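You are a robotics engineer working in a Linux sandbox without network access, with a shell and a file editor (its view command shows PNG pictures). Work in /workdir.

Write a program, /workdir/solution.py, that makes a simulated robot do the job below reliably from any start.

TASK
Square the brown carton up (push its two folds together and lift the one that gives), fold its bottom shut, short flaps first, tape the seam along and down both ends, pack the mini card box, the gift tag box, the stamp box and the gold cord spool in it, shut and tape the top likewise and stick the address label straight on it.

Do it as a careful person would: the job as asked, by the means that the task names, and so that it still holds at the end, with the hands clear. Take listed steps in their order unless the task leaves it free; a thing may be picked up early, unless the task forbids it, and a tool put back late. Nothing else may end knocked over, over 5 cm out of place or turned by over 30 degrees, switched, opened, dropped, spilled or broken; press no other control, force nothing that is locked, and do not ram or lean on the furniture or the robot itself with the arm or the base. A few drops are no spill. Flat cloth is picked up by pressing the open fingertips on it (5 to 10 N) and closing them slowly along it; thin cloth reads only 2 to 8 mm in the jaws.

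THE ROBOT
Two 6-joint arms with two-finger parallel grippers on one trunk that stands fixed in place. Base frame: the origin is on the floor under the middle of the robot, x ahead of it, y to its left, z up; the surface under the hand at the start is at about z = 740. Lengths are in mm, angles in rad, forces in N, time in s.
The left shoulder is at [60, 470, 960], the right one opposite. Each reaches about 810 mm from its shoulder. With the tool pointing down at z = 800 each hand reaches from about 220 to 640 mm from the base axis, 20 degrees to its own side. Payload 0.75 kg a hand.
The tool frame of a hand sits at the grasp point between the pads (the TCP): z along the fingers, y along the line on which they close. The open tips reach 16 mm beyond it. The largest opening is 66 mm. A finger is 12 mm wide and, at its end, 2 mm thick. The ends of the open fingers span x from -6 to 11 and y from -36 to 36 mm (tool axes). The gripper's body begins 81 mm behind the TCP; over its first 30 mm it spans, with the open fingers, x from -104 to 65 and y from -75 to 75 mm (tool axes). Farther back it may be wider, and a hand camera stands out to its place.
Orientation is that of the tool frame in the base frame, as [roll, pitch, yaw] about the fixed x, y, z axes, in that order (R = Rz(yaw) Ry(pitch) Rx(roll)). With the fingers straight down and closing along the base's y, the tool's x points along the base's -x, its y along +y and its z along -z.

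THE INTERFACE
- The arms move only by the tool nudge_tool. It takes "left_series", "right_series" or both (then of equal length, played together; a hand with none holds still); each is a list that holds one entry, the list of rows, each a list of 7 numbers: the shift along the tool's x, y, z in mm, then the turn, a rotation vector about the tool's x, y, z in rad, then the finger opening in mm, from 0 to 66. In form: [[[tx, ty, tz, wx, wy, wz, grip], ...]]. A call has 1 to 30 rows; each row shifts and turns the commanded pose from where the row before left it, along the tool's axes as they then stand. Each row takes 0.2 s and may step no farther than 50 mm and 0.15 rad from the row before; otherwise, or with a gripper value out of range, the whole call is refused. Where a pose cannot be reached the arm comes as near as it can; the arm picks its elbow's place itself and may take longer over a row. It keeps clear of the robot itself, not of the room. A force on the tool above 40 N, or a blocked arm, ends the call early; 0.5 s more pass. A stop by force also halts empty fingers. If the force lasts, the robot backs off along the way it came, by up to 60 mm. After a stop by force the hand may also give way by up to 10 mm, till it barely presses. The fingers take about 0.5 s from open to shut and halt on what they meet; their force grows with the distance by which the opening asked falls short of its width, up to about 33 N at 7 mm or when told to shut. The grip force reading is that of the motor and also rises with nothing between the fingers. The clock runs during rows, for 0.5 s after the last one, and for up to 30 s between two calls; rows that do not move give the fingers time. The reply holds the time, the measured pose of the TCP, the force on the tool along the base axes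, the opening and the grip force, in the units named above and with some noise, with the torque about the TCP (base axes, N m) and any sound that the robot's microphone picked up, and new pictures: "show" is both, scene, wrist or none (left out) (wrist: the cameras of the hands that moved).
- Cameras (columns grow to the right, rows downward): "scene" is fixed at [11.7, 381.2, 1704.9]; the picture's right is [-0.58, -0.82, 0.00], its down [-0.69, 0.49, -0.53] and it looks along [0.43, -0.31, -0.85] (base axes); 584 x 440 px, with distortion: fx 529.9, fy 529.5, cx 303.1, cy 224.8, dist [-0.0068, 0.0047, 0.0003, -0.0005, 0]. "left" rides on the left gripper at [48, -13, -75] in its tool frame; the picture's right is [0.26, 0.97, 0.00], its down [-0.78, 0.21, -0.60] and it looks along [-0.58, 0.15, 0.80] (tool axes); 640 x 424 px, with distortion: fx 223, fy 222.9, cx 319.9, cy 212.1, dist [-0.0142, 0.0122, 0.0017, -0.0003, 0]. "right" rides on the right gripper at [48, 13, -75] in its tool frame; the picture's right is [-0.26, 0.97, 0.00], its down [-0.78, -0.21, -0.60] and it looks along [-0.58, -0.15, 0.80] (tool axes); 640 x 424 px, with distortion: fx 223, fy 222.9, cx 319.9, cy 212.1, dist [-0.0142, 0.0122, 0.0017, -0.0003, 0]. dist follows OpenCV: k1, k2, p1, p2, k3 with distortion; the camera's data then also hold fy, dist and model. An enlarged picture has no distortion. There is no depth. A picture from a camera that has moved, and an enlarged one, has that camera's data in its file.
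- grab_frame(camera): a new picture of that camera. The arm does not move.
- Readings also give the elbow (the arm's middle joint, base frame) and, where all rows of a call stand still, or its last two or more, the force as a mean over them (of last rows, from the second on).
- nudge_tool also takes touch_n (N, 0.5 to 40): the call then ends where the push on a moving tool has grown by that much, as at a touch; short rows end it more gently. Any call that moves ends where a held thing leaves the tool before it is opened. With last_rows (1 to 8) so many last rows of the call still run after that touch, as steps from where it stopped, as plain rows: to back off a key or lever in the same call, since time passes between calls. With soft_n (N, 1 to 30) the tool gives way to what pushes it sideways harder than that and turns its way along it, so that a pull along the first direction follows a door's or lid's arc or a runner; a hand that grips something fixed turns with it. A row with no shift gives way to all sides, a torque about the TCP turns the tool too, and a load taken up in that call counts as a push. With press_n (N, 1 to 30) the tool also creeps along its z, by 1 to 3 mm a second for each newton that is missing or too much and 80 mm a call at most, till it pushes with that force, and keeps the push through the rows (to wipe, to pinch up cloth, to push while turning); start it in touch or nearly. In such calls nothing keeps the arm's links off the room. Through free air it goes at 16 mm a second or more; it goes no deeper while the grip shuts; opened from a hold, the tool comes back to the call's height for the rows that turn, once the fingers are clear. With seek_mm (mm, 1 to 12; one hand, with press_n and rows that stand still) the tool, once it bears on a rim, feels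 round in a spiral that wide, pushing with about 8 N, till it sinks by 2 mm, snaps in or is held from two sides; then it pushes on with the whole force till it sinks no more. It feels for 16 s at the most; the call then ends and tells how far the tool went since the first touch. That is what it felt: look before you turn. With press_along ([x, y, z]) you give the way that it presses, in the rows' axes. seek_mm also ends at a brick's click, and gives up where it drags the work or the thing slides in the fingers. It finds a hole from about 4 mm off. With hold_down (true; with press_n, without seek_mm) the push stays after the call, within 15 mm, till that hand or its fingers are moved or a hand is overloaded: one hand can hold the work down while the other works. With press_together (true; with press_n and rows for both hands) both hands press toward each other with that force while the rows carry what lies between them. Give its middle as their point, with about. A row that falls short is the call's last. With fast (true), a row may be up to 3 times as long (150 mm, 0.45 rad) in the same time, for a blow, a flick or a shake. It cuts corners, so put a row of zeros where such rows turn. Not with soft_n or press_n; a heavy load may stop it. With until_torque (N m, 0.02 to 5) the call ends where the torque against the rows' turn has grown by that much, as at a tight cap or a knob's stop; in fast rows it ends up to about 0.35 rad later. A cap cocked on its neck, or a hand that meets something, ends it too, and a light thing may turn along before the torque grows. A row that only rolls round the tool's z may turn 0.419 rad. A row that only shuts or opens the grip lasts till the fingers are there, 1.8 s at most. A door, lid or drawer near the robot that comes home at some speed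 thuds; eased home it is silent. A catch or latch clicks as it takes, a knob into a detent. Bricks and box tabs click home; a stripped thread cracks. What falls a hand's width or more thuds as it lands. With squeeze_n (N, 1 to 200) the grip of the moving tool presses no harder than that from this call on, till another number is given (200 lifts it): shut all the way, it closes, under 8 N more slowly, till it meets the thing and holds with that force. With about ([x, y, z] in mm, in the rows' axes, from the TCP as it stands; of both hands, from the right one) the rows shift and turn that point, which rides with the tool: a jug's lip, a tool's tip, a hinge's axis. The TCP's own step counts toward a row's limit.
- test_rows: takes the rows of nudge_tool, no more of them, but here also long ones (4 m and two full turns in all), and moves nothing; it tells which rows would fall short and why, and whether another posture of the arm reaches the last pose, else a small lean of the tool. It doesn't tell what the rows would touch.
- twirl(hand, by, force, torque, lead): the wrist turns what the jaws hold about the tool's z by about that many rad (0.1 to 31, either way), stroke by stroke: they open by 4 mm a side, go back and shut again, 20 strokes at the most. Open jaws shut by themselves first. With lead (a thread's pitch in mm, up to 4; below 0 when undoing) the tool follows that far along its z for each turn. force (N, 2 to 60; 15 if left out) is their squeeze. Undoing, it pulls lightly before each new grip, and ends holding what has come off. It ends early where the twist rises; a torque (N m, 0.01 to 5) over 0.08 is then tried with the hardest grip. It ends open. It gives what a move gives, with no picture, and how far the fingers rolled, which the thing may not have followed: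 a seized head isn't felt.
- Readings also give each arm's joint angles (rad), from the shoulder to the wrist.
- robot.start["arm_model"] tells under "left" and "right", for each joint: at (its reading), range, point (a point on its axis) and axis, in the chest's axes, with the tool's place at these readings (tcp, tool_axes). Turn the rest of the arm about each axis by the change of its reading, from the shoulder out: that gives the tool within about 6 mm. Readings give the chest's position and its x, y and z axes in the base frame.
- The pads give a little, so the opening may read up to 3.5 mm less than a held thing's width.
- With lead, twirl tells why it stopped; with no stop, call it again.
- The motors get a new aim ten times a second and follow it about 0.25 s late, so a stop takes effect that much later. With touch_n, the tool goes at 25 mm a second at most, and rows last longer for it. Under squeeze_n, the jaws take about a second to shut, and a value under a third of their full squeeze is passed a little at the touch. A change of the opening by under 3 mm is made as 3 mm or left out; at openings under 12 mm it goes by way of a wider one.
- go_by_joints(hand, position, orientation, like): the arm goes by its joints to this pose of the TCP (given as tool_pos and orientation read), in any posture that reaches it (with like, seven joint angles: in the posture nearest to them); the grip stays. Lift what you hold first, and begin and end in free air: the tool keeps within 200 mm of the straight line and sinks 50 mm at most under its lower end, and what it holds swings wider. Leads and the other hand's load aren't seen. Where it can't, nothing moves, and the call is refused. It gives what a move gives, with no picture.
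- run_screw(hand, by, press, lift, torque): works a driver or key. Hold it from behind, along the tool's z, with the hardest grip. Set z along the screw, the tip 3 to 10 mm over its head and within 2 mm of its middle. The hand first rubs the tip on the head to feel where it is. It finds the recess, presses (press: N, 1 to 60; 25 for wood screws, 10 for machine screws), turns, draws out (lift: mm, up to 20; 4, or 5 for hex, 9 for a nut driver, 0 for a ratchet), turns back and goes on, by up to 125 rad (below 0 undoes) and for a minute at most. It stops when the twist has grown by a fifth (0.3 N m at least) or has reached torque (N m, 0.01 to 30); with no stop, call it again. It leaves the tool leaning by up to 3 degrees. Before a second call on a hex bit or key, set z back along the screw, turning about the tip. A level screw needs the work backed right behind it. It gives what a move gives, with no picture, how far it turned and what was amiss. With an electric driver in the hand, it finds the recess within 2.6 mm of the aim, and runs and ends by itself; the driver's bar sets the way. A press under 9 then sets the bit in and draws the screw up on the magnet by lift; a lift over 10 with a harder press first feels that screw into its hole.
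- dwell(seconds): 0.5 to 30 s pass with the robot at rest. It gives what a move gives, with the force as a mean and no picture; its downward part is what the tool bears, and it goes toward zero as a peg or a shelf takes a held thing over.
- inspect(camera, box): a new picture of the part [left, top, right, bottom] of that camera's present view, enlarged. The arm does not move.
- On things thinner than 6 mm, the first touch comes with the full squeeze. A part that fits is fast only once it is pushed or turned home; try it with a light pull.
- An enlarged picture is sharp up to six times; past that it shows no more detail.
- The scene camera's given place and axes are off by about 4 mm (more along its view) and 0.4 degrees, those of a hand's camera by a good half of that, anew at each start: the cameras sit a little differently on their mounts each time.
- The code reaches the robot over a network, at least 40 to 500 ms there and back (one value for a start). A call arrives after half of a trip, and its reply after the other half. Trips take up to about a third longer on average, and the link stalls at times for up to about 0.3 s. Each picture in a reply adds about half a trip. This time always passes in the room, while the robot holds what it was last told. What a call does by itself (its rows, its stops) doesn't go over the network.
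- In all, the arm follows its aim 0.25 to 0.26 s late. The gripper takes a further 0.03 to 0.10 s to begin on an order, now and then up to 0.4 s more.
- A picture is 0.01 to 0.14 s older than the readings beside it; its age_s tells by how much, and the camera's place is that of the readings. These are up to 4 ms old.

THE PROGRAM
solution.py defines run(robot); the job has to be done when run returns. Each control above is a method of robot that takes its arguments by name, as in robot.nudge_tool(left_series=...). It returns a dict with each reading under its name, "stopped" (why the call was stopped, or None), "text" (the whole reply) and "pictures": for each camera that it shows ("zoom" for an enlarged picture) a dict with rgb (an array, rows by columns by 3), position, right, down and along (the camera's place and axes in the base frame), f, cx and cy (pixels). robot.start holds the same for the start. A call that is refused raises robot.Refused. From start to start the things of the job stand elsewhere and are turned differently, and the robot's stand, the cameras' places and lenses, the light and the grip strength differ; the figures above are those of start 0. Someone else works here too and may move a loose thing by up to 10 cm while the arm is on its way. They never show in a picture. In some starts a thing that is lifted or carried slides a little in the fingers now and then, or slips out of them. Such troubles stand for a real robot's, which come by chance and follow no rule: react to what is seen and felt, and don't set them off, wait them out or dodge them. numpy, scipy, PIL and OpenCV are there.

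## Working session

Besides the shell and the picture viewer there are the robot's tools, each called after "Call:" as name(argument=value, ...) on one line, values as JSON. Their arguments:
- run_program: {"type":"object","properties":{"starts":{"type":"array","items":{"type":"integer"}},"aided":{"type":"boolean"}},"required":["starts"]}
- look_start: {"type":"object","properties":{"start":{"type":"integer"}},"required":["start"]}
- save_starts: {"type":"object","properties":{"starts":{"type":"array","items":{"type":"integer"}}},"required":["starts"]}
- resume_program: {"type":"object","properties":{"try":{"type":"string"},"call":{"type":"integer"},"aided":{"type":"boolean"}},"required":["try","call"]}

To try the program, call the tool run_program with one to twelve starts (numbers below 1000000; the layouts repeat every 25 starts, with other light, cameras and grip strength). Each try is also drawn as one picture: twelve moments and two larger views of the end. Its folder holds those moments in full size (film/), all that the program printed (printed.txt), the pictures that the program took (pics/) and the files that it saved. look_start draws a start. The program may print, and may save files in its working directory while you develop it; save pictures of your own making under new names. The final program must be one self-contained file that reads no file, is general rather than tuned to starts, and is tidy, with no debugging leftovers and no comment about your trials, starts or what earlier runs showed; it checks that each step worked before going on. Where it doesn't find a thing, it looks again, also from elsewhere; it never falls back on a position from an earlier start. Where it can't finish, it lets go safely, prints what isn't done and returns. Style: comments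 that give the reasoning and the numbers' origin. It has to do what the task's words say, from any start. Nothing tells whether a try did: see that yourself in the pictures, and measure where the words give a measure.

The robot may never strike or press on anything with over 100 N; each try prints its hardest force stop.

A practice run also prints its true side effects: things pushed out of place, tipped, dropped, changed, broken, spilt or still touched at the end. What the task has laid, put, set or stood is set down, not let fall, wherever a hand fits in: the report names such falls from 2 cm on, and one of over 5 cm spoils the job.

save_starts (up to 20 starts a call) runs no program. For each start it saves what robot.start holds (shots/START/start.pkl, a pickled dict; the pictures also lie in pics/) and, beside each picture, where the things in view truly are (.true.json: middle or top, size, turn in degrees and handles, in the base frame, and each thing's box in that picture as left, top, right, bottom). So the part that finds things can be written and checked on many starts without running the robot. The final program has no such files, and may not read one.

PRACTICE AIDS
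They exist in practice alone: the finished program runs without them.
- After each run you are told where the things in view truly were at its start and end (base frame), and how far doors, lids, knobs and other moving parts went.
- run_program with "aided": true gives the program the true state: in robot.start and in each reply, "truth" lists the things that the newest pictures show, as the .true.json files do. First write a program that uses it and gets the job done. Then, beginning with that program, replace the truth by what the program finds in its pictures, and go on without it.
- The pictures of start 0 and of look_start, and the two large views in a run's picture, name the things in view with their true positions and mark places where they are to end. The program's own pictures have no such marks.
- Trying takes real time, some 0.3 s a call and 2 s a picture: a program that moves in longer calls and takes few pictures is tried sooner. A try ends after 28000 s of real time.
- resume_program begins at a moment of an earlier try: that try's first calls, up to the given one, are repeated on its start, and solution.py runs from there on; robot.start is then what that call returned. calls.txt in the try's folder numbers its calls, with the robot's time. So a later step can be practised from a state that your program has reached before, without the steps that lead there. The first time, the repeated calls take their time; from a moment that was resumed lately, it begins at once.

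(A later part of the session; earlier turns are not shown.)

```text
truly, at the start (base frame, mm): brown carton middle [378.0, 127.0, 742.0], turned -97.0 degrees; mini card box middle [526.0, 371.0, 761.0], turned -96.0 degrees; brown carton inside top [334.0, 132.0, 823.0], turned -97.0 degrees; gift tag box middle [436.0, 378.0, 758.0], turned -101.0 degrees; stamp box middle [355.0, 438.0, 759.0], turned -94.0 degrees; gold cord spool middle [342.0, 344.0, 761.0], turned 82.0 degrees; address label middle [331.0, -429.0, 815.0], turned -70.0 degrees; brown carton back bottom flap middle [267.0, -20.0, 751.0], turned to 0.0 degrees (shut 90.0, open 0.0); brown carton back wall middle [358.0, -32.0, 751.0], turned to 178.0 degrees (shut 90.0, open 0.0); brown carton front bottom flap middle [287.0, 138.0, 742.0], turned to 0.0 degrees (shut 90.0, open 0.0); brown carton left bottom flap middle [295.0, 168.0, 748.0], turned to 0.0 degrees (shut 90.0, open 0.0); goods tray middle [437.0, 383.0, 745.0], turned -98.0 degrees; brown carton left wall middle [382.0, 157.0, 748.0], turned to 2.0 degrees (shut 90.0, open 0.0); brown carton back top flap middle [448.0, -44.0, 751.0], turned to 0.0 degrees (shut 90.0, open 0.0); brown carton front top flap middle [469.0, 115.0, 742.0], turned to 0.0 degrees (shut 90.0, open 0.0); brown carton left top flap middle [469.0, 145.0, 748.0], turned to 0.0 degrees (shut 90.0, open 0.0)
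truly, at the end (base frame, mm): brown carton middle [468.0, 76.0, 792.0], turned -37.0 degrees; address label middle [398.0, -21.0, 845.0], turned -127.0 degrees; brown carton left top flap middle [364.0, 53.0, 839.0], turned to 89.9 degrees (shut 90.0, open 0.0); brown carton back top flap middle [398.0, -26.0, 843.0], turned to 90.2 degrees (shut 90.0, open 0.0); brown carton front top flap middle [443.0, 43.0, 843.0], turned to 90.2 degrees (shut 90.0, open 0.0); brown carton right top flap middle [477.0, -35.0, 839.0], turned to 89.9 degrees (shut 90.0, open 0.0); brown carton left wall middle [331.0, 76.0, 792.0], turned to 88.0 degrees (shut 90.0, open 0.0); brown carton back wall middle [374.0, -58.0, 792.0], turned to 92.0 degrees (shut 90.0, open 0.0); red tape gun middle [433.0, -227.0, 769.0], turned 1.0 degrees; brown carton right wall middle [510.0, -58.0, 792.0], turned to 88.0 degrees (shut 90.0, open 0.0); label feeder middle [355.0, -420.0, 777.0], turned -70.0 degrees; goods tray middle [437.0, 383.0, 745.0], turned -98.0 degrees
truly, parts that move: brown carton back bottom flap turns from 90 (shut) to 0 (open) degrees: 0 at the start, -42.2 to 90.8 on the way, 90 at the end; brown carton back wall turns from 90 (shut) to 0 (open) degrees: 178 at the start, 45 to 178 on the way, 92 at the end; brown carton front bottom flap turns from 90 (shut) to 0 (open) degrees: 0 at the start, -48.9 to 90.7 on the way, 90 at the end; brown carton left bottom flap turns from 90 (shut) to 0 (open) degrees: 0 at the start, 0 to 151.9 on the way, 89.7 at the end; brown carton left wall turns from 90 (shut) to 0 (open) degrees: 2 at the start, 2 to 135 on the way, 88 at the end; brown carton back top flap turns from 90 (shut) to 0 (open) degrees: 0 at the start,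 -48.1 to 90.4 on the way, 90.2 at the end; brown carton front top flap turns from 90 (shut) to 0 (open) degrees: 0 at the start, -42.1 to 90.4 on the way, 90.2 at the end; brown carton left top flap turns from 90 (shut) to 0 (open) degrees: 0 at the start, 0 to 109.6 on the way, 89.9 at the end
The carton is packed, taped and labelled; the label is 0.0 degrees off the seam.

start 302: the program ran to its end; ended at 1371 s after 729 calls; force stops 0; side effects: none; picture: runs/117_start302/film.png
truly, at the start (base frame, mm): brown carton middle [469.0, -43.0, 742.0], turned -76.0 degrees; mini card box middle [532.0, 256.0, 761.0], turned -88.0 degrees; brown carton inside top [426.0, -54.0, 823.0], turned -76.0 degrees; gift tag box middle [442.0, 252.0, 758.0], turned -93.0 degrees; stamp box middle [354.0, 300.0, 759.0], turned -86.0 degrees; gold cord spool middle [354.0, 205.0, 761.0], turned 90.0 degrees; address label middle [381.0, -545.0, 815.0], turned -81.0 degrees; brown carton front bottom flap middle [381.0, -66.0, 742.0], turned to 0.0 degrees (shut 90.0, open 0.0); brown carton left bottom flap middle [377.0, -36.0, 748.0], turned to 0.0 degrees (shut 90.0, open 0.0); brown carton back bottom flap middle [420.0, -221.0, 751.0], turned to 0.0 degrees (shut 90.0, open 0.0); brown carton left wall middle [462.0, -14.0, 748.0], turned to 2.0 degrees (shut 90.0, open 0.0); brown carton back wall middle [509.0, -198.0, 751.0], turned to 178.0 degrees (shut 90.0, open 0.0); goods tray middle [442.0, 257.0, 745.0], turned -90.0 degrees; brown carton left top flap middle [546.0, 7.0, 748.0], turned to 0.0 degrees (shut 90.0, open 0.0); brown carton front top flap middle [558.0, -21.0, 742.0], turned to 0.0 degrees (shut 90.0, open 0.0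); red tape gun middle [451.0, -383.0, 769.0], turned 4.0 degrees
truly, at the end (base frame, mm): brown carton middle [471.0, 36.0, 792.0], turned -36.0 degrees; address label middle [403.0, -66.0, 845.0], turned -126.0 degrees; brown carton left top flap middle [369.0, 10.0, 839.0], turned to 89.9 degrees (shut 90.0, open 0.0); brown carton back top flap middle [405.0, -68.0, 843.0], turned to 90.2 degrees (shut 90.0, open 0.0); brown carton front top flap middle [447.0, 3.0, 843.0], turned to 90.2 degrees (shut 90.0, open 0.0); brown carton left wall middle [335.0, 32.0, 792.0], turned to 87.6 degrees (shut 90.0, open 0.0); brown carton back wall middle [381.0, -101.0, 792.0], turned to 92.4 degrees (shut 90.0, open 0.0); brown carton right top flap middle [483.0, -75.0, 837.0], turned to 93.3 degrees (shut 90.0, open 0.0); goods tray middle [442.0, 257.0, 745.0], turned -90.0 degrees; brown carton right wall middle [517.0, -98.0, 792.0], turned to 87.6 degrees (shut 90.0, open 0.0); red tape gun middle [463.0, -387.0, 769.0], turned 4.0 degrees; label feeder middle [407.0, -541.0, 777.0], turned -81.0 degrees
truly, parts that move: brown carton front bottom flap turns from 90 (shut) to 0 (open) degrees: 0 at the start, -48.9 to 90.3 on the way, 90 at the end; brown carton left bottom flap turns from 90 (shut) to 0 (open) degrees: 0 at the start, 0 to 151.7 on the way, 89.7 at the end; brown carton back bottom flap turns from 90 (shut) to 0 (open) degrees: 0 at the start, -40.3 to 90.4 on the way, 90 at the end; brown carton left wall turns from 90 (shut) to 0 (open) degrees: 2 at the start, 2 to 135 on the way, 87.6 at the end; brown carton back wall turns from 90 (shut) to 0 (open) degrees: 178 at the start, 45 to 178 on the way, 92.4 at the end; brown carton left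 top flap turns from 90 (shut) to 0 (open) degrees: 0 at the start, 0 to 109.7 on the way, 89.9 at the end; brown carton front top flap turns from 90 (shut) to 0 (open) degrees: 0 at the start, -40 to 90.4 on the way, 90.2 at the end; brown carton back top flap turns from 90 (shut) to 0 (open) degrees: 0 at the start, -48 to 90.4 on the way, 90.2 at the end
The carton is packed, taped and labelled; the label is 0.5 degrees off the seam.

start 303: the program ran to its end; ended at 1382 s after 744 calls; force stops 0; side effects: none; picture: runs/117_start303/film.png
truly, at the start (base frame, mm): brown carton middle [494.0, 77.0, 742.0], turned -98.0 degrees; mini card box middle [605.0, 332.0, 761.0], turned -96.0 degrees; brown carton inside top [449.0, 83.0, 823.0], turned -98.0 degrees; gift tag box middle [515.0, 339.0, 758.0], turned -101.0 degrees; stamp box middle [435.0, 399.0, 759.0], turned -94.0 degrees; gold cord spool middle [421.0, 305.0, 761.0], turned 82.0 degrees; address label middle [456.0, -461.0, 815.0], turned -95.0 degrees; goods tray middle [516.0, 344.0, 745.0], turned -98.0 degrees; brown carton left bottom flap middle [411.0, 119.0, 748.0], turned to 0.0 degrees (shut 90.0, open 0.0); brown carton back bottom flap middle [381.0, -69.0, 751.0], turned to 0.0 degrees (shut 90.0, open 0.0); brown carton front bottom flap middle [403.0, 90.0, 742.0], turned to 0.0 degrees (shut 90.0, open 0.0); brown carton left wall middle [498.0, 107.0, 748.0], turned to 2.0 degrees (shut 90.0, open 0.0); brown carton right bottom flap middle [380.0, -99.0, 745.0], turned to -0.0 degrees (shut 90.0, open 0.0); brown carton back wall middle [471.0, -81.0, 751.0], turned to 178.0 degrees (shut 90.0, open 0.0); brown carton right wall middle [467.0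, -111.0, 745.0], turned to 2.0 degrees (shut 90.0, open 0.0); brown carton left top flap middle [584.0, 95.0, 748.0], turned to 0.0 degrees (shut 90.0, open 0.0)
truly, at the end (base frame, mm): brown carton middle [466.0, 52.0, 792.0], turned -36.0 degrees; address label middle [396.0, -45.0, 845.0], turned 54.0 degrees; brown carton left top flap middle [364.0, 26.0, 839.0], turned to 89.9 degrees (shut 90.0, open 0.0); brown carton back top flap middle [399.0, -52.0, 843.0], turned to 90.2 degrees (shut 90.0, open 0.0); brown carton front top flap middle [442.0, 19.0, 843.0], turned to 90.2 degrees (shut 90.0, open 0.0); brown carton right top flap middle [478.0, -59.0, 838.0], turned to 92.0 degrees (shut 90.0, open 0.0); brown carton left wall middle [330.0, 49.0, 792.0], turned to 87.6 degrees (shut 90.0, open 0.0); brown carton back wall middle [376.0, -85.0, 792.0], turned to 92.4 degrees (shut 90.0, open 0.0); brown carton right wall middle [512.0, -82.0, 792.0], turned to 87.6 degrees (shut 90.0, open 0.0); red tape gun middle [525.0, -290.0, 769.0], turned 11.0 degrees; brown carton right bottom flap middle [478.0, -59.0, 745.0], turned to 89.7 degrees (shut 90.0, open 0.0); goods tray middle [516.0, 344.0, 745.0], turned -98.0 degrees; label feeder middle [482.0, -463.0, 777.0], turned -95.0 degrees
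truly, parts that move: brown carton left bottom flap turns from 90 (shut) to 0 (open) degrees: 0 at the start, 0 to 151.9 on the way, 89.7 at the end; brown carton back bottom flap turns from 90 (shut) to 0 (open) degrees: 0 at the start, -43.1 to 90.4 on the way, 90 at the end; brown carton front bottom flap turns from 90 (shut) to 0 (open) degrees: 0 at the start, -48.4 to 90.3 on the way, 90 at the end; brown carton left wall turns from 90 (shut) to 0 (open) degrees: 2 at the start, 2 to 133.7 on the way, 87.6 at the end; brown carton right bottom flap turns from 90 (shut) to 0 (open) degrees: -0 at the start, -0.1 to 154.8 on the way, 89.7 at the end; brown carton back wall turns from 90 (shut) to 0 (open) degrees: 178 at the start, 46.3 to 178 on the way, 92.4 at the end; brown carton right wall turns from 90 (shut) to 0 (open) degrees: 2 at the start, 2 to 133.7 on the way, 87.6 at the end; brown carton left top flap turns from 90 (shut) to 0 (open) degrees: 0 at the start, 0 to 109.8 on the way, 89.9 at the end
Trouble: a move did not run through.
The carton is packed, taped and labelled; the label is 0.1 degrees off the seam.

start 304: the program ran to its end; ended at 1694 s after 834 calls; force stops 0; side effects: none; picture: runs/117_start304/film.png
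truly, at the start (base frame, mm): brown carton middle [364.0, 157.0, 742.0], turned -82.0 degrees; mini card box middle [487.0, 445.0, 761.0], turned -79.0 degrees; brown carton inside top [320.0, 151.0, 823.0], turned -82.0 degrees; gift tag box middle [399.0, 426.0, 758.0], turned -84.0 degrees; stamp box middle [304.0, 460.0, 759.0], turned -77.0 degrees; gold cord spool middle [319.0, 366.0, 761.0], turned 99.0 degrees; address label middle [357.0, -382.0, 815.0], turned -90.0 degrees; brown carton back bottom flap middle [295.0, -14.0, 751.0], turned to 0.0 degrees (shut 90.0, open 0.0); brown carton back wall middle [386.0, -2.0, 751.0], turned to 178.0 degrees (shut 90.0, open 0.0); brown carton front bottom flap middle [274.0, 144.0, 742.0], turned to 0.0 degrees (shut 90.0, open 0.0); brown carton left bottom flap middle [273.0, 175.0, 748.0], turned to 0.0 degrees (shut 90.0, open 0.0); brown carton left wall middle [360.0, 187.0, 748.0], turned to 2.0 degrees (shut 90.0, open 0.0); brown carton back top flap middle [476.0, 11.0, 751.0], turned to 0.0 degrees (shut 90.0, open 0.0); brown carton front top flap middle [454.0, 169.0, 742.0], turned to 0.0 degrees (shut 90.0, open 0.0); brown carton left top flap middle [447.0, 199.0, 748.0], turned to 0.0 degrees (shut 90.0, open 0.0); red tape gun middle [411.0, -179.0, 769.0], turned 3.0 degrees
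truly, at the end (base frame, mm): brown carton middle [473.0, 116.0, 792.0], turned -38.0 degrees; address label middle [401.0, 17.0, 845.0], turned 53.0 degrees; brown carton left top flap middle [370.0, 94.0, 839.0], turned to 89.9 degrees (shut 90.0, open 0.0); brown carton back top flap middle [402.0, 15.0, 843.0], turned to 90.2 degrees (shut 90.0, open 0.0); brown carton front top flap middle [448.0, 83.0, 843.0], turned to 90.2 degrees (shut 90.0, open 0.0); brown carton left wall middle [337.0, 118.0, 792.0], turned to 87.7 degrees (shut 90.0, open 0.0); brown carton right top flap middle [480.0, 4.0, 836.0], turned to 93.9 degrees (shut 90.0, open 0.0); brown carton back wall middle [377.0, -17.0, 792.0], turned to 92.3 degrees (shut 90.0, open 0.0); red tape gun middle [417.0, -176.0, 769.0], turned 3.0 degrees; brown carton right wall middle [513.0, -20.0, 792.0], turned to 87.7 degrees (shut 90.0, open 0.0); brown carton left bottom flap middle [370.0, 94.0, 745.0], turned to 89.7 degrees (shut 90.0, open 0.0); brown carton front bottom flap middle [448.0, 83.0, 742.0], turned to 90.0 degrees (shut 90.0, open 0.0); goods tray middle [398.0, 431.0, 745.0], turned -81.0 degrees; label feeder middle [383.0, -382.0, 777.0], turned -90.0 degrees
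truly, parts that move: brown carton back bottom flap turns from 90 (shut) to 0 (open) degrees: 0 at the start, -42 to 90.4 on the way, 90 at the end; brown carton back wall turns from 90 (shut) to 0 (open) degrees: 178 at the start, 45 to 178 on the way, 92.3 at the end; brown carton front bottom flap turns from 90 (shut) to 0 (open) degrees: 0 at the start, -49.2 to 90.3 on the way, 90 at the end; brown carton left bottom flap turns from 90 (shut) to 0 (open) degrees: 0 at the start, 0 to 152 on the way, 89.7 at the end; brown carton left wall turns from 90 (shut) to 0 (open) degrees: 2 at the start, 2 to 135 on the way, 87.7 at the end; brown carton back top flap turns from 90 (shut) to 0 (open) degrees: 0 at the start, -48.5 to 90.4 on the way, 90.2 at the end; brown carton front top flap turns from 90 (shut) to 0 (open) degrees: 0 at the start, -44.2 to 90.4 on the way, 90.2 at the end; brown carton left top flap turns from 90 (shut) to 0 (open) degrees: 0 at the start, 0 to 109.7 on the way, 89.9 at the end
Trouble: the tape did not run off in one piece.
The carton is packed, taped and labelled; the label is 0.5 degrees off the seam.

start 305: the program ran to its end; ended at 1477 s after 728 calls; force stops 0; side effects: none; picture: runs/117_start305/film.png
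truly, at the start (base frame, mm): brown carton middle [475.0, 57.0, 742.0], turned -97.0 degrees; mini card box middle [552.0, 329.0, 761.0], turned -77.0 degrees; brown carton inside top [431.0, 63.0, 823.0], turned -97.0 degrees; gift tag box middle [465.0, 306.0, 758.0], turned -82.0 degrees; stamp box middle [369.0, 336.0, 759.0], turned -75.0 degrees; gold cord spool middle [388.0, 243.0, 761.0], turned 101.0 degrees; address label middle [389.0, -504.0, 815.0], turned -105.0 degrees; brown carton left bottom flap middle [392.0, 98.0, 748.0], turned to 0.0 degrees (shut 90.0, open 0.0); goods tray middle [464.0, 311.0, 745.0], turned -79.0 degrees; brown carton front bottom flap middle [385.0, 68.0, 742.0], turned to 0.0 degrees (shut 90.0, open 0.0); brown carton left wall middle [479.0, 87.0, 748.0], turned to 2.0 degrees (shut 90.0, open 0.0); brown carton back bottom flap middle [366.0, -91.0, 751.0], turned to 0.0 degrees (shut 90.0, open 0.0); brown carton right bottom flap middle [366.0, -121.0, 745.0], turned to -0.0 degrees (shut 90.0, open 0.0); brown carton back wall middle [457.0, -101.0, 751.0], turned to 178.0 degrees (shut 90.0, open 0.0); brown carton left top flap middle [566.0, 77.0, 748.0], turned to 0.0 degrees (shut 90.0, open 0.0); brown carton right wall middle [453.0, -131.0, 745.0], turned to 2.0 degrees (shut 90.0, open 0.0)
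truly, at the end (base frame, mm): brown carton middle [459.0, 58.0, 792.0], turned -36.0 degrees; address label middle [388.0, -40.0, 845.0], turned 54.0 degrees; brown carton left top flap middle [357.0, 33.0, 839.0], turned to 89.9 degrees (shut 90.0, open 0.0); brown carton back top flap middle [393.0, -45.0, 843.0], turned to 90.2 degrees (shut 90.0, open 0.0); brown carton front top flap middle [435.0, 25.0, 843.0], turned to 90.2 degrees (shut 90.0, open 0.0); brown carton right top flap middle [471.0, -53.0, 839.0], turned to 90.0 degrees (shut 90.0, open 0.0); brown carton back wall middle [369.0, -78.0, 792.0], turned to 92.4 degrees (shut 90.0, open 0.0); brown carton left wall middle [323.0, 55.0, 792.0], turned to 87.6 degrees (shut 90.0, open 0.0); brown carton right wall middle [505.0, -76.0, 792.0], turned to 87.6 degrees (shut 90.0, open 0.0); red tape gun middle [496.0, -316.0, 769.0], turned -9.0 degrees; goods tray middle [464.0, 311.0, 745.0], turned -79.0 degrees; brown carton right bottom flap middle [471.0, -53.0, 745.0], turned to 89.7 degrees (shut 90.0, open 0.0); label feeder middle [414.0, -511.0, 777.0], turned -105.0 degrees
truly, parts that move: brown carton left bottom flap turns from 90 (shut) to 0 (open) degrees: 0 at the start, 0 to 151.4 on the way, 89.7 at the end; brown carton front bottom flap turns from 90 (shut) to 0 (open) degrees: 0 at the start, -49.4 to 90.3 on the way, 90 at the end; brown carton left wall turns from 90 (shut) to 0 (open) degrees: 2 at the start, 2 to 135 on the way, 87.6 at the end; brown carton back bottom flap turns from 90 (shut) to 0 (open) degrees: 0 at the start, -40.5 to 90.4 on the way, 90 at the end; brown carton right bottom flap turns from 90 (shut) to 0 (open) degrees: -0 at the start, -0.1 to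 154 on the way, 89.7 at the end; brown carton back wall turns from 90 (shut) to 0 (open) degrees: 178 at the start, 45 to 178 on the way, 92.4 at the end; brown carton left top flap turns from 90 (shut) to 0 (open) degrees: 0 at the start, 0 to 109.8 on the way, 89.9 at the end; brown carton right wall turns from 90 (shut) to 0 (open) degrees: 2 at the start, 2 to 135 on the way, 87.6 at the end
The carton is packed, taped and labelled; the label is 0.3 degrees off the seam.

start 306: the program ran to its end; ended at 1404 s after 728 calls; force stops 0; side effects: none; picture: runs/117_start306/film.png
truly, at the start (base frame, mm): brown carton middle [470.0, 208.0, 742.0], turned -80.0 degrees; mini card box middle [593.0, 449.0, 761.0], turned -93.0 degrees; brown carton inside top [426.0, 200.0, 823.0], turned -80.0 degrees; gift tag box middle [503.0, 452.0, 758.0], turned -98.0 degrees; stamp box middle [420.0, 508.0, 759.0], turned -91.0 degrees; gold cord spool middle [411.0, 413.0, 761.0], turned 85.0 degrees; address label middle [459.0, -347.0, 815.0], turned -88.0 degrees; brown carton back bottom flap middle [408.0, 34.0, 751.0], turned to 0.0 degrees (shut 90.0, open 0.0); brown carton front bottom flap middle [380.0, 192.0, 742.0], turned to 0.0 degrees (shut 90.0, open 0.0); brown carton left bottom flap middle [378.0, 222.0, 748.0], turned to 0.0 degrees (shut 90.0, open 0.0); brown carton back wall middle [498.0, 51.0, 751.0], turned to 178.0 degrees (shut 90.0, open 0.0); brown carton left wall middle [464.0, 238.0, 748.0], turned to 2.0 degrees (shut 90.0, open 0.0); brown carton back top flap middle [588.0, 67.0, 751.0], turned to 0.0 degrees (shut 90.0, open 0.0); red tape gun middle [515.0, -164.0, 769.0], turned -2.0 degrees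; goods tray middle [504.0, 457.0, 745.0], turned -95.0 degrees; brown carton front top flap middle [559.0, 224.0, 742.0], turned to 0.0 degrees (shut 90.0, open 0.0)
truly, at the end (base frame, mm): brown carton middle [445.0, 96.0, 792.0], turned -36.0 degrees; address label middle [376.0, -3.0, 845.0], turned 54.0 degrees; brown carton left top flap middle [342.0, 71.0, 839.0], turned to 89.9 degrees (shut 90.0, open 0.0); brown carton back top flap middle [377.0, -7.0, 843.0], turned to 90.2 degrees (shut 90.0, open 0.0); brown carton front top flap middle [421.0, 63.0, 843.0], turned to 90.2 degrees (shut 90.0, open 0.0); brown carton right top flap middle [456.0, -15.0, 839.0], turned to 89.9 degrees (shut 90.0, open 0.0); brown carton back wall middle [353.0, -40.0, 792.0], turned to 92.4 degrees (shut 90.0, open 0.0); brown carton left wall middle [308.0, 94.0, 792.0], turned to 87.6 degrees (shut 90.0, open 0.0); brown carton right wall middle [489.0, -38.0, 792.0], turned to 87.6 degrees (shut 90.0, open 0.0); red tape gun middle [525.0, -166.0, 769.0], turned -1.0 degrees; label feeder middle [485.0, -346.0, 777.0], turned -88.0 degrees; goods tray middle [504.0, 457.0, 745.0], turned -95.0 degrees
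truly, parts that move: brown carton back bottom flap turns from 90 (shut) to 0 (open) degrees: 0 at the start, -41.8 to 90.4 on the way, 90 at the end; brown carton front bottom flap turns from 90 (shut) to 0 (open) degrees: 0 at the start, -48.6 to 90.3 on the way, 90 at the end; brown carton left bottom flap turns from 90 (shut) to 0 (open) degrees: 0 at the start, 0 to 151.7 on the way, 89.7 at the end; brown carton back wall turns from 90 (shut) to 0 (open) degrees: 178 at the start, 45 to 178 on the way, 92.4 at the end; brown carton left wall turns from 90 (shut) to 0 (open) degrees: 2 at the start, 2 to 135 on the way, 87.6 at the end; brown carton back top flap turns from 90 (shut) to 0 (open) degrees: 0 at the start, -48.7 to 90.3 on the way, 90.2 at the end; brown carton front top flap turns from 90 (shut) to 0 (open) degrees: 0 at the start, -42.2 to 90.3 on the way, 90.2 at the end; brown carton left top flap turns from 90 (shut) to 0 (open) degrees: 0 at the start, 0 to 109.7 on the way, 89.9 at the end
The carton is packed, taped and labelled; the label is 0.1 degrees off the seam.

start 307: the program ran to its end; ended at 1311 s after 771 calls; force stops 0; side effects: none; picture: runs/117_start307/film.png
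truly, at the start (base frame, mm): brown carton middle [488.0, 144.0, 742.0], turned -83.0 degrees; mini card box middle [591.0, 432.0, 761.0], turned -74.0 degrees; brown carton inside top [444.0, 139.0, 823.0], turned -83.0 degrees; gift tag box middle [505.0, 405.0, 758.0], turned -79.0 degrees; stamp box middle [408.0, 431.0, 759.0], turned -72.0 degrees; gold cord spool middle [431.0, 338.0, 761.0], turned 104.0 degrees; address label middle [442.0, -415.0, 815.0], turned -101.0 degrees; brown carton back bottom flap middle [416.0, -26.0, 751.0], turned to 0.0 degrees (shut 90.0, open 0.0); brown carton right bottom flap middle [424.0, -55.0, 745.0], turned to -0.0 degrees (shut 90.0, open 0.0); brown carton back wall middle [507.0, -15.0, 751.0], turned to 178.0 degrees (shut 90.0, open 0.0); brown carton front bottom flap middle [397.0, 133.0, 742.0], turned to 0.0 degrees (shut 90.0, open 0.0); brown carton right wall middle [511.0, -45.0, 745.0], turned to 2.0 degrees (shut 90.0, open 0.0); brown carton left bottom flap middle [398.0, 164.0, 748.0], turned to 0.0 degrees (shut 90.0, open 0.0); brown carton left wall middle [485.0, 174.0, 748.0], turned to 2.0 degrees (shut 90.0, open 0.0); goods tray middle [504.0, 410.0, 745.0], turned -76.0 degrees; red tape gun middle [489.0, -218.0, 769.0], turned 7.0 degrees
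truly, at the end (base frame, mm): brown carton middle [464.0, 57.0, 792.0], turned -36.0 degrees; address label middle [442.0, -415.0, 815.0], turned -101.0 degrees; brown carton left top flap middle [361.0, 32.0, 839.0], turned to 90.0 degrees (shut 90.0, open 0.0); brown carton back top flap middle [397.0, -47.0, 843.0], turned to 90.2 degrees (shut 90.0, open 0.0); brown carton front top flap middle [440.0, 24.0, 843.0], turned to 90.3 degrees (shut 90.0, open 0.0); brown carton left wall middle [328.0, 54.0, 792.0], turned to 87.6 degrees (shut 90.0, open 0.0); brown carton right top flap middle [475.0, -54.0, 837.0], turned to 92.3 degrees (shut 90.0, open 0.0); brown carton back wall middle [373.0, -80.0, 792.0], turned to 92.4 degrees (shut 90.0, open 0.0); brown carton right wall middle [509.0, -77.0, 792.0], turned to 87.6 degrees (shut 90.0, open 0.0); label feeder middle [468.0, -420.0, 777.0], turned -101.0 degrees; goods tray middle [504.0, 410.0, 745.0], turned -76.0 degrees
truly, parts that move: brown carton back bottom flap turns from 90 (shut) to 0 (open) degrees: 0 at the start, -42.6 to 90.4 on the way, 90 at the end; brown carton right bottom flap turns from 90 (shut) to 0 (open) degrees: -0 at the start, -0.1 to 154.6 on the way, 89.7 at the end; brown carton back wall turns from 90 (shut) to 0 (open) degrees: 178 at the start, 45 to 178 on the way, 92.4 at the end; brown carton front bottom flap turns from 90 (shut) to 0 (open) degrees: 0 at the start, -48.4 to 90.4 on the way, 90 at the end; brown carton right wall turns from 90 (shut) to 0 (open) degrees: 2 at the start, 2 to 135 on the way, 87.6 at the end; brown carton left bottom flap turns from 90 (shut) to 0 (open) degrees: 0 at the start, 0 to 151.6 on the way, 89.7 at the end; brown carton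 left wall turns from 90 (shut) to 0 (open) degrees: 2 at the start, 2 to 135 on the way, 87.6 at the end; brown carton back top flap turns from 90 (shut) to 0 (open) degrees: 0 at the start, -48.5 to 90.4 on the way, 90.2 at the end
Trouble: a move did not run through.
Trouble: the right hand has no room to handle the tape gun.
Trouble: the right hand has no room to handle the tape gun.
Trouble: the right hand has no room to handle the tape gun.
Trouble: the right hand has no room to handle the tape gun.
Trouble: the right hand has no room to handle the tape gun.
Not done: shut and tape the top, stick the label on.

start 308: the program ran to its end; ended at 1383 s after 718 calls; force stops 0; side effects: none; picture: runs/117_start308/film.png
truly, at the start (base frame, mm): brown carton middle [434.0, 131.0, 742.0], turned -108.0 degrees; mini card box middle [516.0, 368.0, 761.0], turned -96.0 degrees; brown carton inside top [392.0, 145.0, 823.0], turned -108.0 degrees; gift tag box middle [426.0, 376.0, 758.0], turned -101.0 degrees; stamp box middle [346.0, 437.0, 759.0], turned -94.0 degrees; gold cord spool middle [333.0, 343.0, 761.0], turned 82.0 degrees; address label middle [335.0, -395.0, 815.0], turned -92.0 degrees; brown carton back bottom flap middle [299.0, 7.0, 751.0], turned to 0.0 degrees (shut 90.0, open 0.0); brown carton back wall middle [385.0, -21.0, 751.0], turned to 178.0 degrees (shut 90.0, open 0.0); goods tray middle [427.0, 381.0, 745.0], turned -98.0 degrees; brown carton front bottom flap middle [347.0, 159.0, 742.0], turned to 0.0 degrees (shut 90.0, open 0.0); brown carton back top flap middle [472.0, -49.0, 751.0], turned to 0.0 degrees (shut 90.0, open 0.0); brown carton left bottom flap middle [360.0, 186.0, 748.0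], turned to 0.0 degrees (shut 90.0, open 0.0); brown carton left wall middle [443.0, 160.0, 748.0], turned to 2.0 degrees (shut 90.0, open 0.0); red tape gun middle [424.0, -230.0, 769.0], turned -8.0 degrees; brown carton front top flap middle [521.0, 103.0, 742.0], turned to 0.0 degrees (shut 90.0, open 0.0)
truly, at the end (base frame, mm): brown carton middle [469.0, 55.0, 792.0], turned -36.0 degrees; address label middle [398.0, -44.0, 845.0], turned 54.0 degrees; brown carton left top flap middle [366.0, 30.0, 839.0], turned to 90.0 degrees (shut 90.0, open 0.0); brown carton back top flap middle [402.0, -48.0, 843.0], turned to 90.2 degrees (shut 90.0, open 0.0); brown carton front top flap middle [445.0, 22.0, 843.0], turned to 90.2 degrees (shut 90.0, open 0.0); brown carton left wall middle [333.0, 53.0, 792.0], turned to 87.6 degrees (shut 90.0, open 0.0); brown carton back wall middle [378.0, -81.0, 792.0], turned to 92.4 degrees (shut 90.0, open 0.0); brown carton right top flap middle [480.0, -56.0, 837.0], turned to 93.7 degrees (shut 90.0, open 0.0); red tape gun middle [440.0, -238.0, 769.0], turned -10.0 degrees; label feeder middle [361.0, -396.0, 777.0], turned -92.0 degrees; brown carton right wall middle [514.0, -79.0, 792.0], turned to 87.6 degrees (shut 90.0, open 0.0); brown carton left bottom flap middle [366.0, 30.0, 745.0], turned to 89.7 degrees (shut 90.0, open 0.0); goods tray middle [427.0, 381.0, 745.0], turned -98.0 degrees
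truly, parts that move: brown carton back bottom flap turns from 90 (shut) to 0 (open) degrees: 0 at the start, -41.6 to 90.4 on the way, 90 at the end; brown carton back wall turns from 90 (shut) to 0 (open) degrees: 178 at the start, 45 to 178 on the way, 92.4 at the end; brown carton front bottom flap turns from 90 (shut) to 0 (open) degrees: 0 at the start, -49 to 90.4 on the way, 90 at the end; brown carton back top flap turns from 90 (shut) to 0 (open) degrees: 0 at the start, -48.4 to 90.4 on the way, 90.2 at the end; brown carton left bottom flap turns from 90 (shut) to 0 (open) degrees: 0 at the start, 0 to 151.3 on the way, 89.7 at the end; brown carton left wall turns from 90 (shut) to 0 (open) degrees: 2 at the start, 2 to 135 on the way, 87.6 at the end; brown carton front top flap turns from 90 (shut) to 0 (open) degrees: 0 at the start, -39.3 to 90.4 on the way, 90.2 at the end; brown carton left top flap turns from 90 (shut) to 0 (open) degrees: 0 at the start, 0 to 109.7 on the way, 90 at the end
The carton is packed, taped and labelled; the label is 0.1 degrees off the seam.

start 309: the program ran to its end; ended at 1295 s after 728 calls; force stops 0; side effects: none; picture: runs/117_start309/film.png
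truly, at the start (base frame, mm): brown carton middle [444.0, 69.0, 742.0], turned -78.0 degrees; mini card box middle [535.0, 368.0, 761.0], turned -85.0 degrees; brown carton inside top [400.0, 60.0, 823.0], turned -78.0 degrees; gift tag box middle [445.0, 358.0, 758.0], turned -90.0 degrees; stamp box middle [354.0, 401.0, 759.0], turned -83.0 degrees; gold cord spool middle [360.0, 306.0, 761.0], turned 93.0 degrees; address label middle [401.0, -443.0, 815.0], turned -98.0 degrees; goods tray middle [445.0, 363.0, 745.0], turned -87.0 degrees; brown carton back bottom flap middle [387.0, -106.0, 751.0], turned to 0.0 degrees (shut 90.0, open 0.0); brown carton front bottom flap middle [354.0, 51.0, 742.0], turned to 0.0 degrees (shut 90.0, open 0.0); brown carton left bottom flap middle [352.0, 81.0, 748.0], turned to 0.0 degrees (shut 90.0, open 0.0); brown carton back wall middle [476.0, -87.0, 751.0], turned to 178.0 degrees (shut 90.0, open 0.0); brown carton left wall middle [438.0, 99.0, 748.0], turned to 2.0 degrees (shut 90.0, open 0.0); brown carton back top flap middle [566.0, -69.0, 751.0], turned to 0.0 degrees (shut 90.0, open 0.0); brown carton front top flap middle [533.0, 88.0, 742.0], turned to 0.0 degrees (shut 90.0, open 0.0); brown carton left top flap middle [523.0, 116.0, 748.0], turned to 0.0 degrees (shut 90.0, open 0.0)
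truly, at the end (base frame, mm): brown carton middle [469.0, 52.0, 792.0], turned -37.0 degrees; mini card box middle [418.0, 37.0, 764.0], turned -37.0 degrees; address label middle [397.0, -46.0, 845.0], turned 53.0 degrees; brown carton left top flap middle [366.0, 29.0, 839.0], turned to 89.9 degrees (shut 90.0, open 0.0); brown carton back top flap middle [400.0, -50.0, 843.0], turned to 90.2 degrees (shut 90.0, open 0.0); brown carton front top flap middle [444.0, 19.0, 843.0], turned to 90.2 degrees (shut 90.0, open 0.0); brown carton right top flap middle [478.0, -60.0, 839.0], turned to 89.9 degrees (shut 90.0, open 0.0); brown carton left wall middle [333.0, 52.0, 792.0], turned to 87.6 degrees (shut 90.0, open 0.0); brown carton back wall middle [375.0, -83.0, 792.0], turned to 92.4 degrees (shut 90.0, open 0.0); red tape gun middle [485.0, -270.0, 769.0], turned -6.0 degrees; brown carton right wall middle [511.0, -83.0, 792.0], turned to 87.6 degrees (shut 90.0, open 0.0); brown carton left bottom flap middle [366.0, 29.0, 745.0], turned to 89.7 degrees (shut 90.0, open 0.0); label feeder middle [427.0, -446.0, 777.0], turned -98.0 degrees; goods tray middle [445.0, 363.0, 745.0], turned -87.0 degrees
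truly, parts that move: brown carton back bottom flap turns from 90 (shut) to 0 (open) degrees: 0 at the start, -39 to 90.4 on the way, 90 at the end; brown carton front bottom flap turns from 90 (shut) to 0 (open) degrees: 0 at the start, -49.2 to 90.3 on the way, 90 at the end; brown carton left bottom flap turns from 90 (shut) to 0 (open) degrees: 0 at the start, 0 to 151.2 on the way, 89.7 at the end; brown carton back wall turns from 90 (shut) to 0 (open) degrees: 178 at the start, 45 to 178 on the way, 92.4 at the end; brown carton left wall turns from 90 (shut) to 0 (open) degrees: 2 at the start, 2 to 135 on the way, 87.6 at the end; brown carton back top flap turns from 90 (shut) to 0 (open) degrees: 0 at the start, -48.8 to 90.3 on the way, 90.2 at the end; brown carton front top flap turns from 90 (shut) to 0 (open) degrees: 0 at the start, -39.4 to 90.3 on the way, 90.2 at the end; brown carton left top flap turns from 90 (shut) to 0 (open) degrees: 0 at the start, 0 to 109.7 on the way, 89.9 at the end
The carton is packed, taped and labelled; the label is 0.6 degrees off the seam.
```

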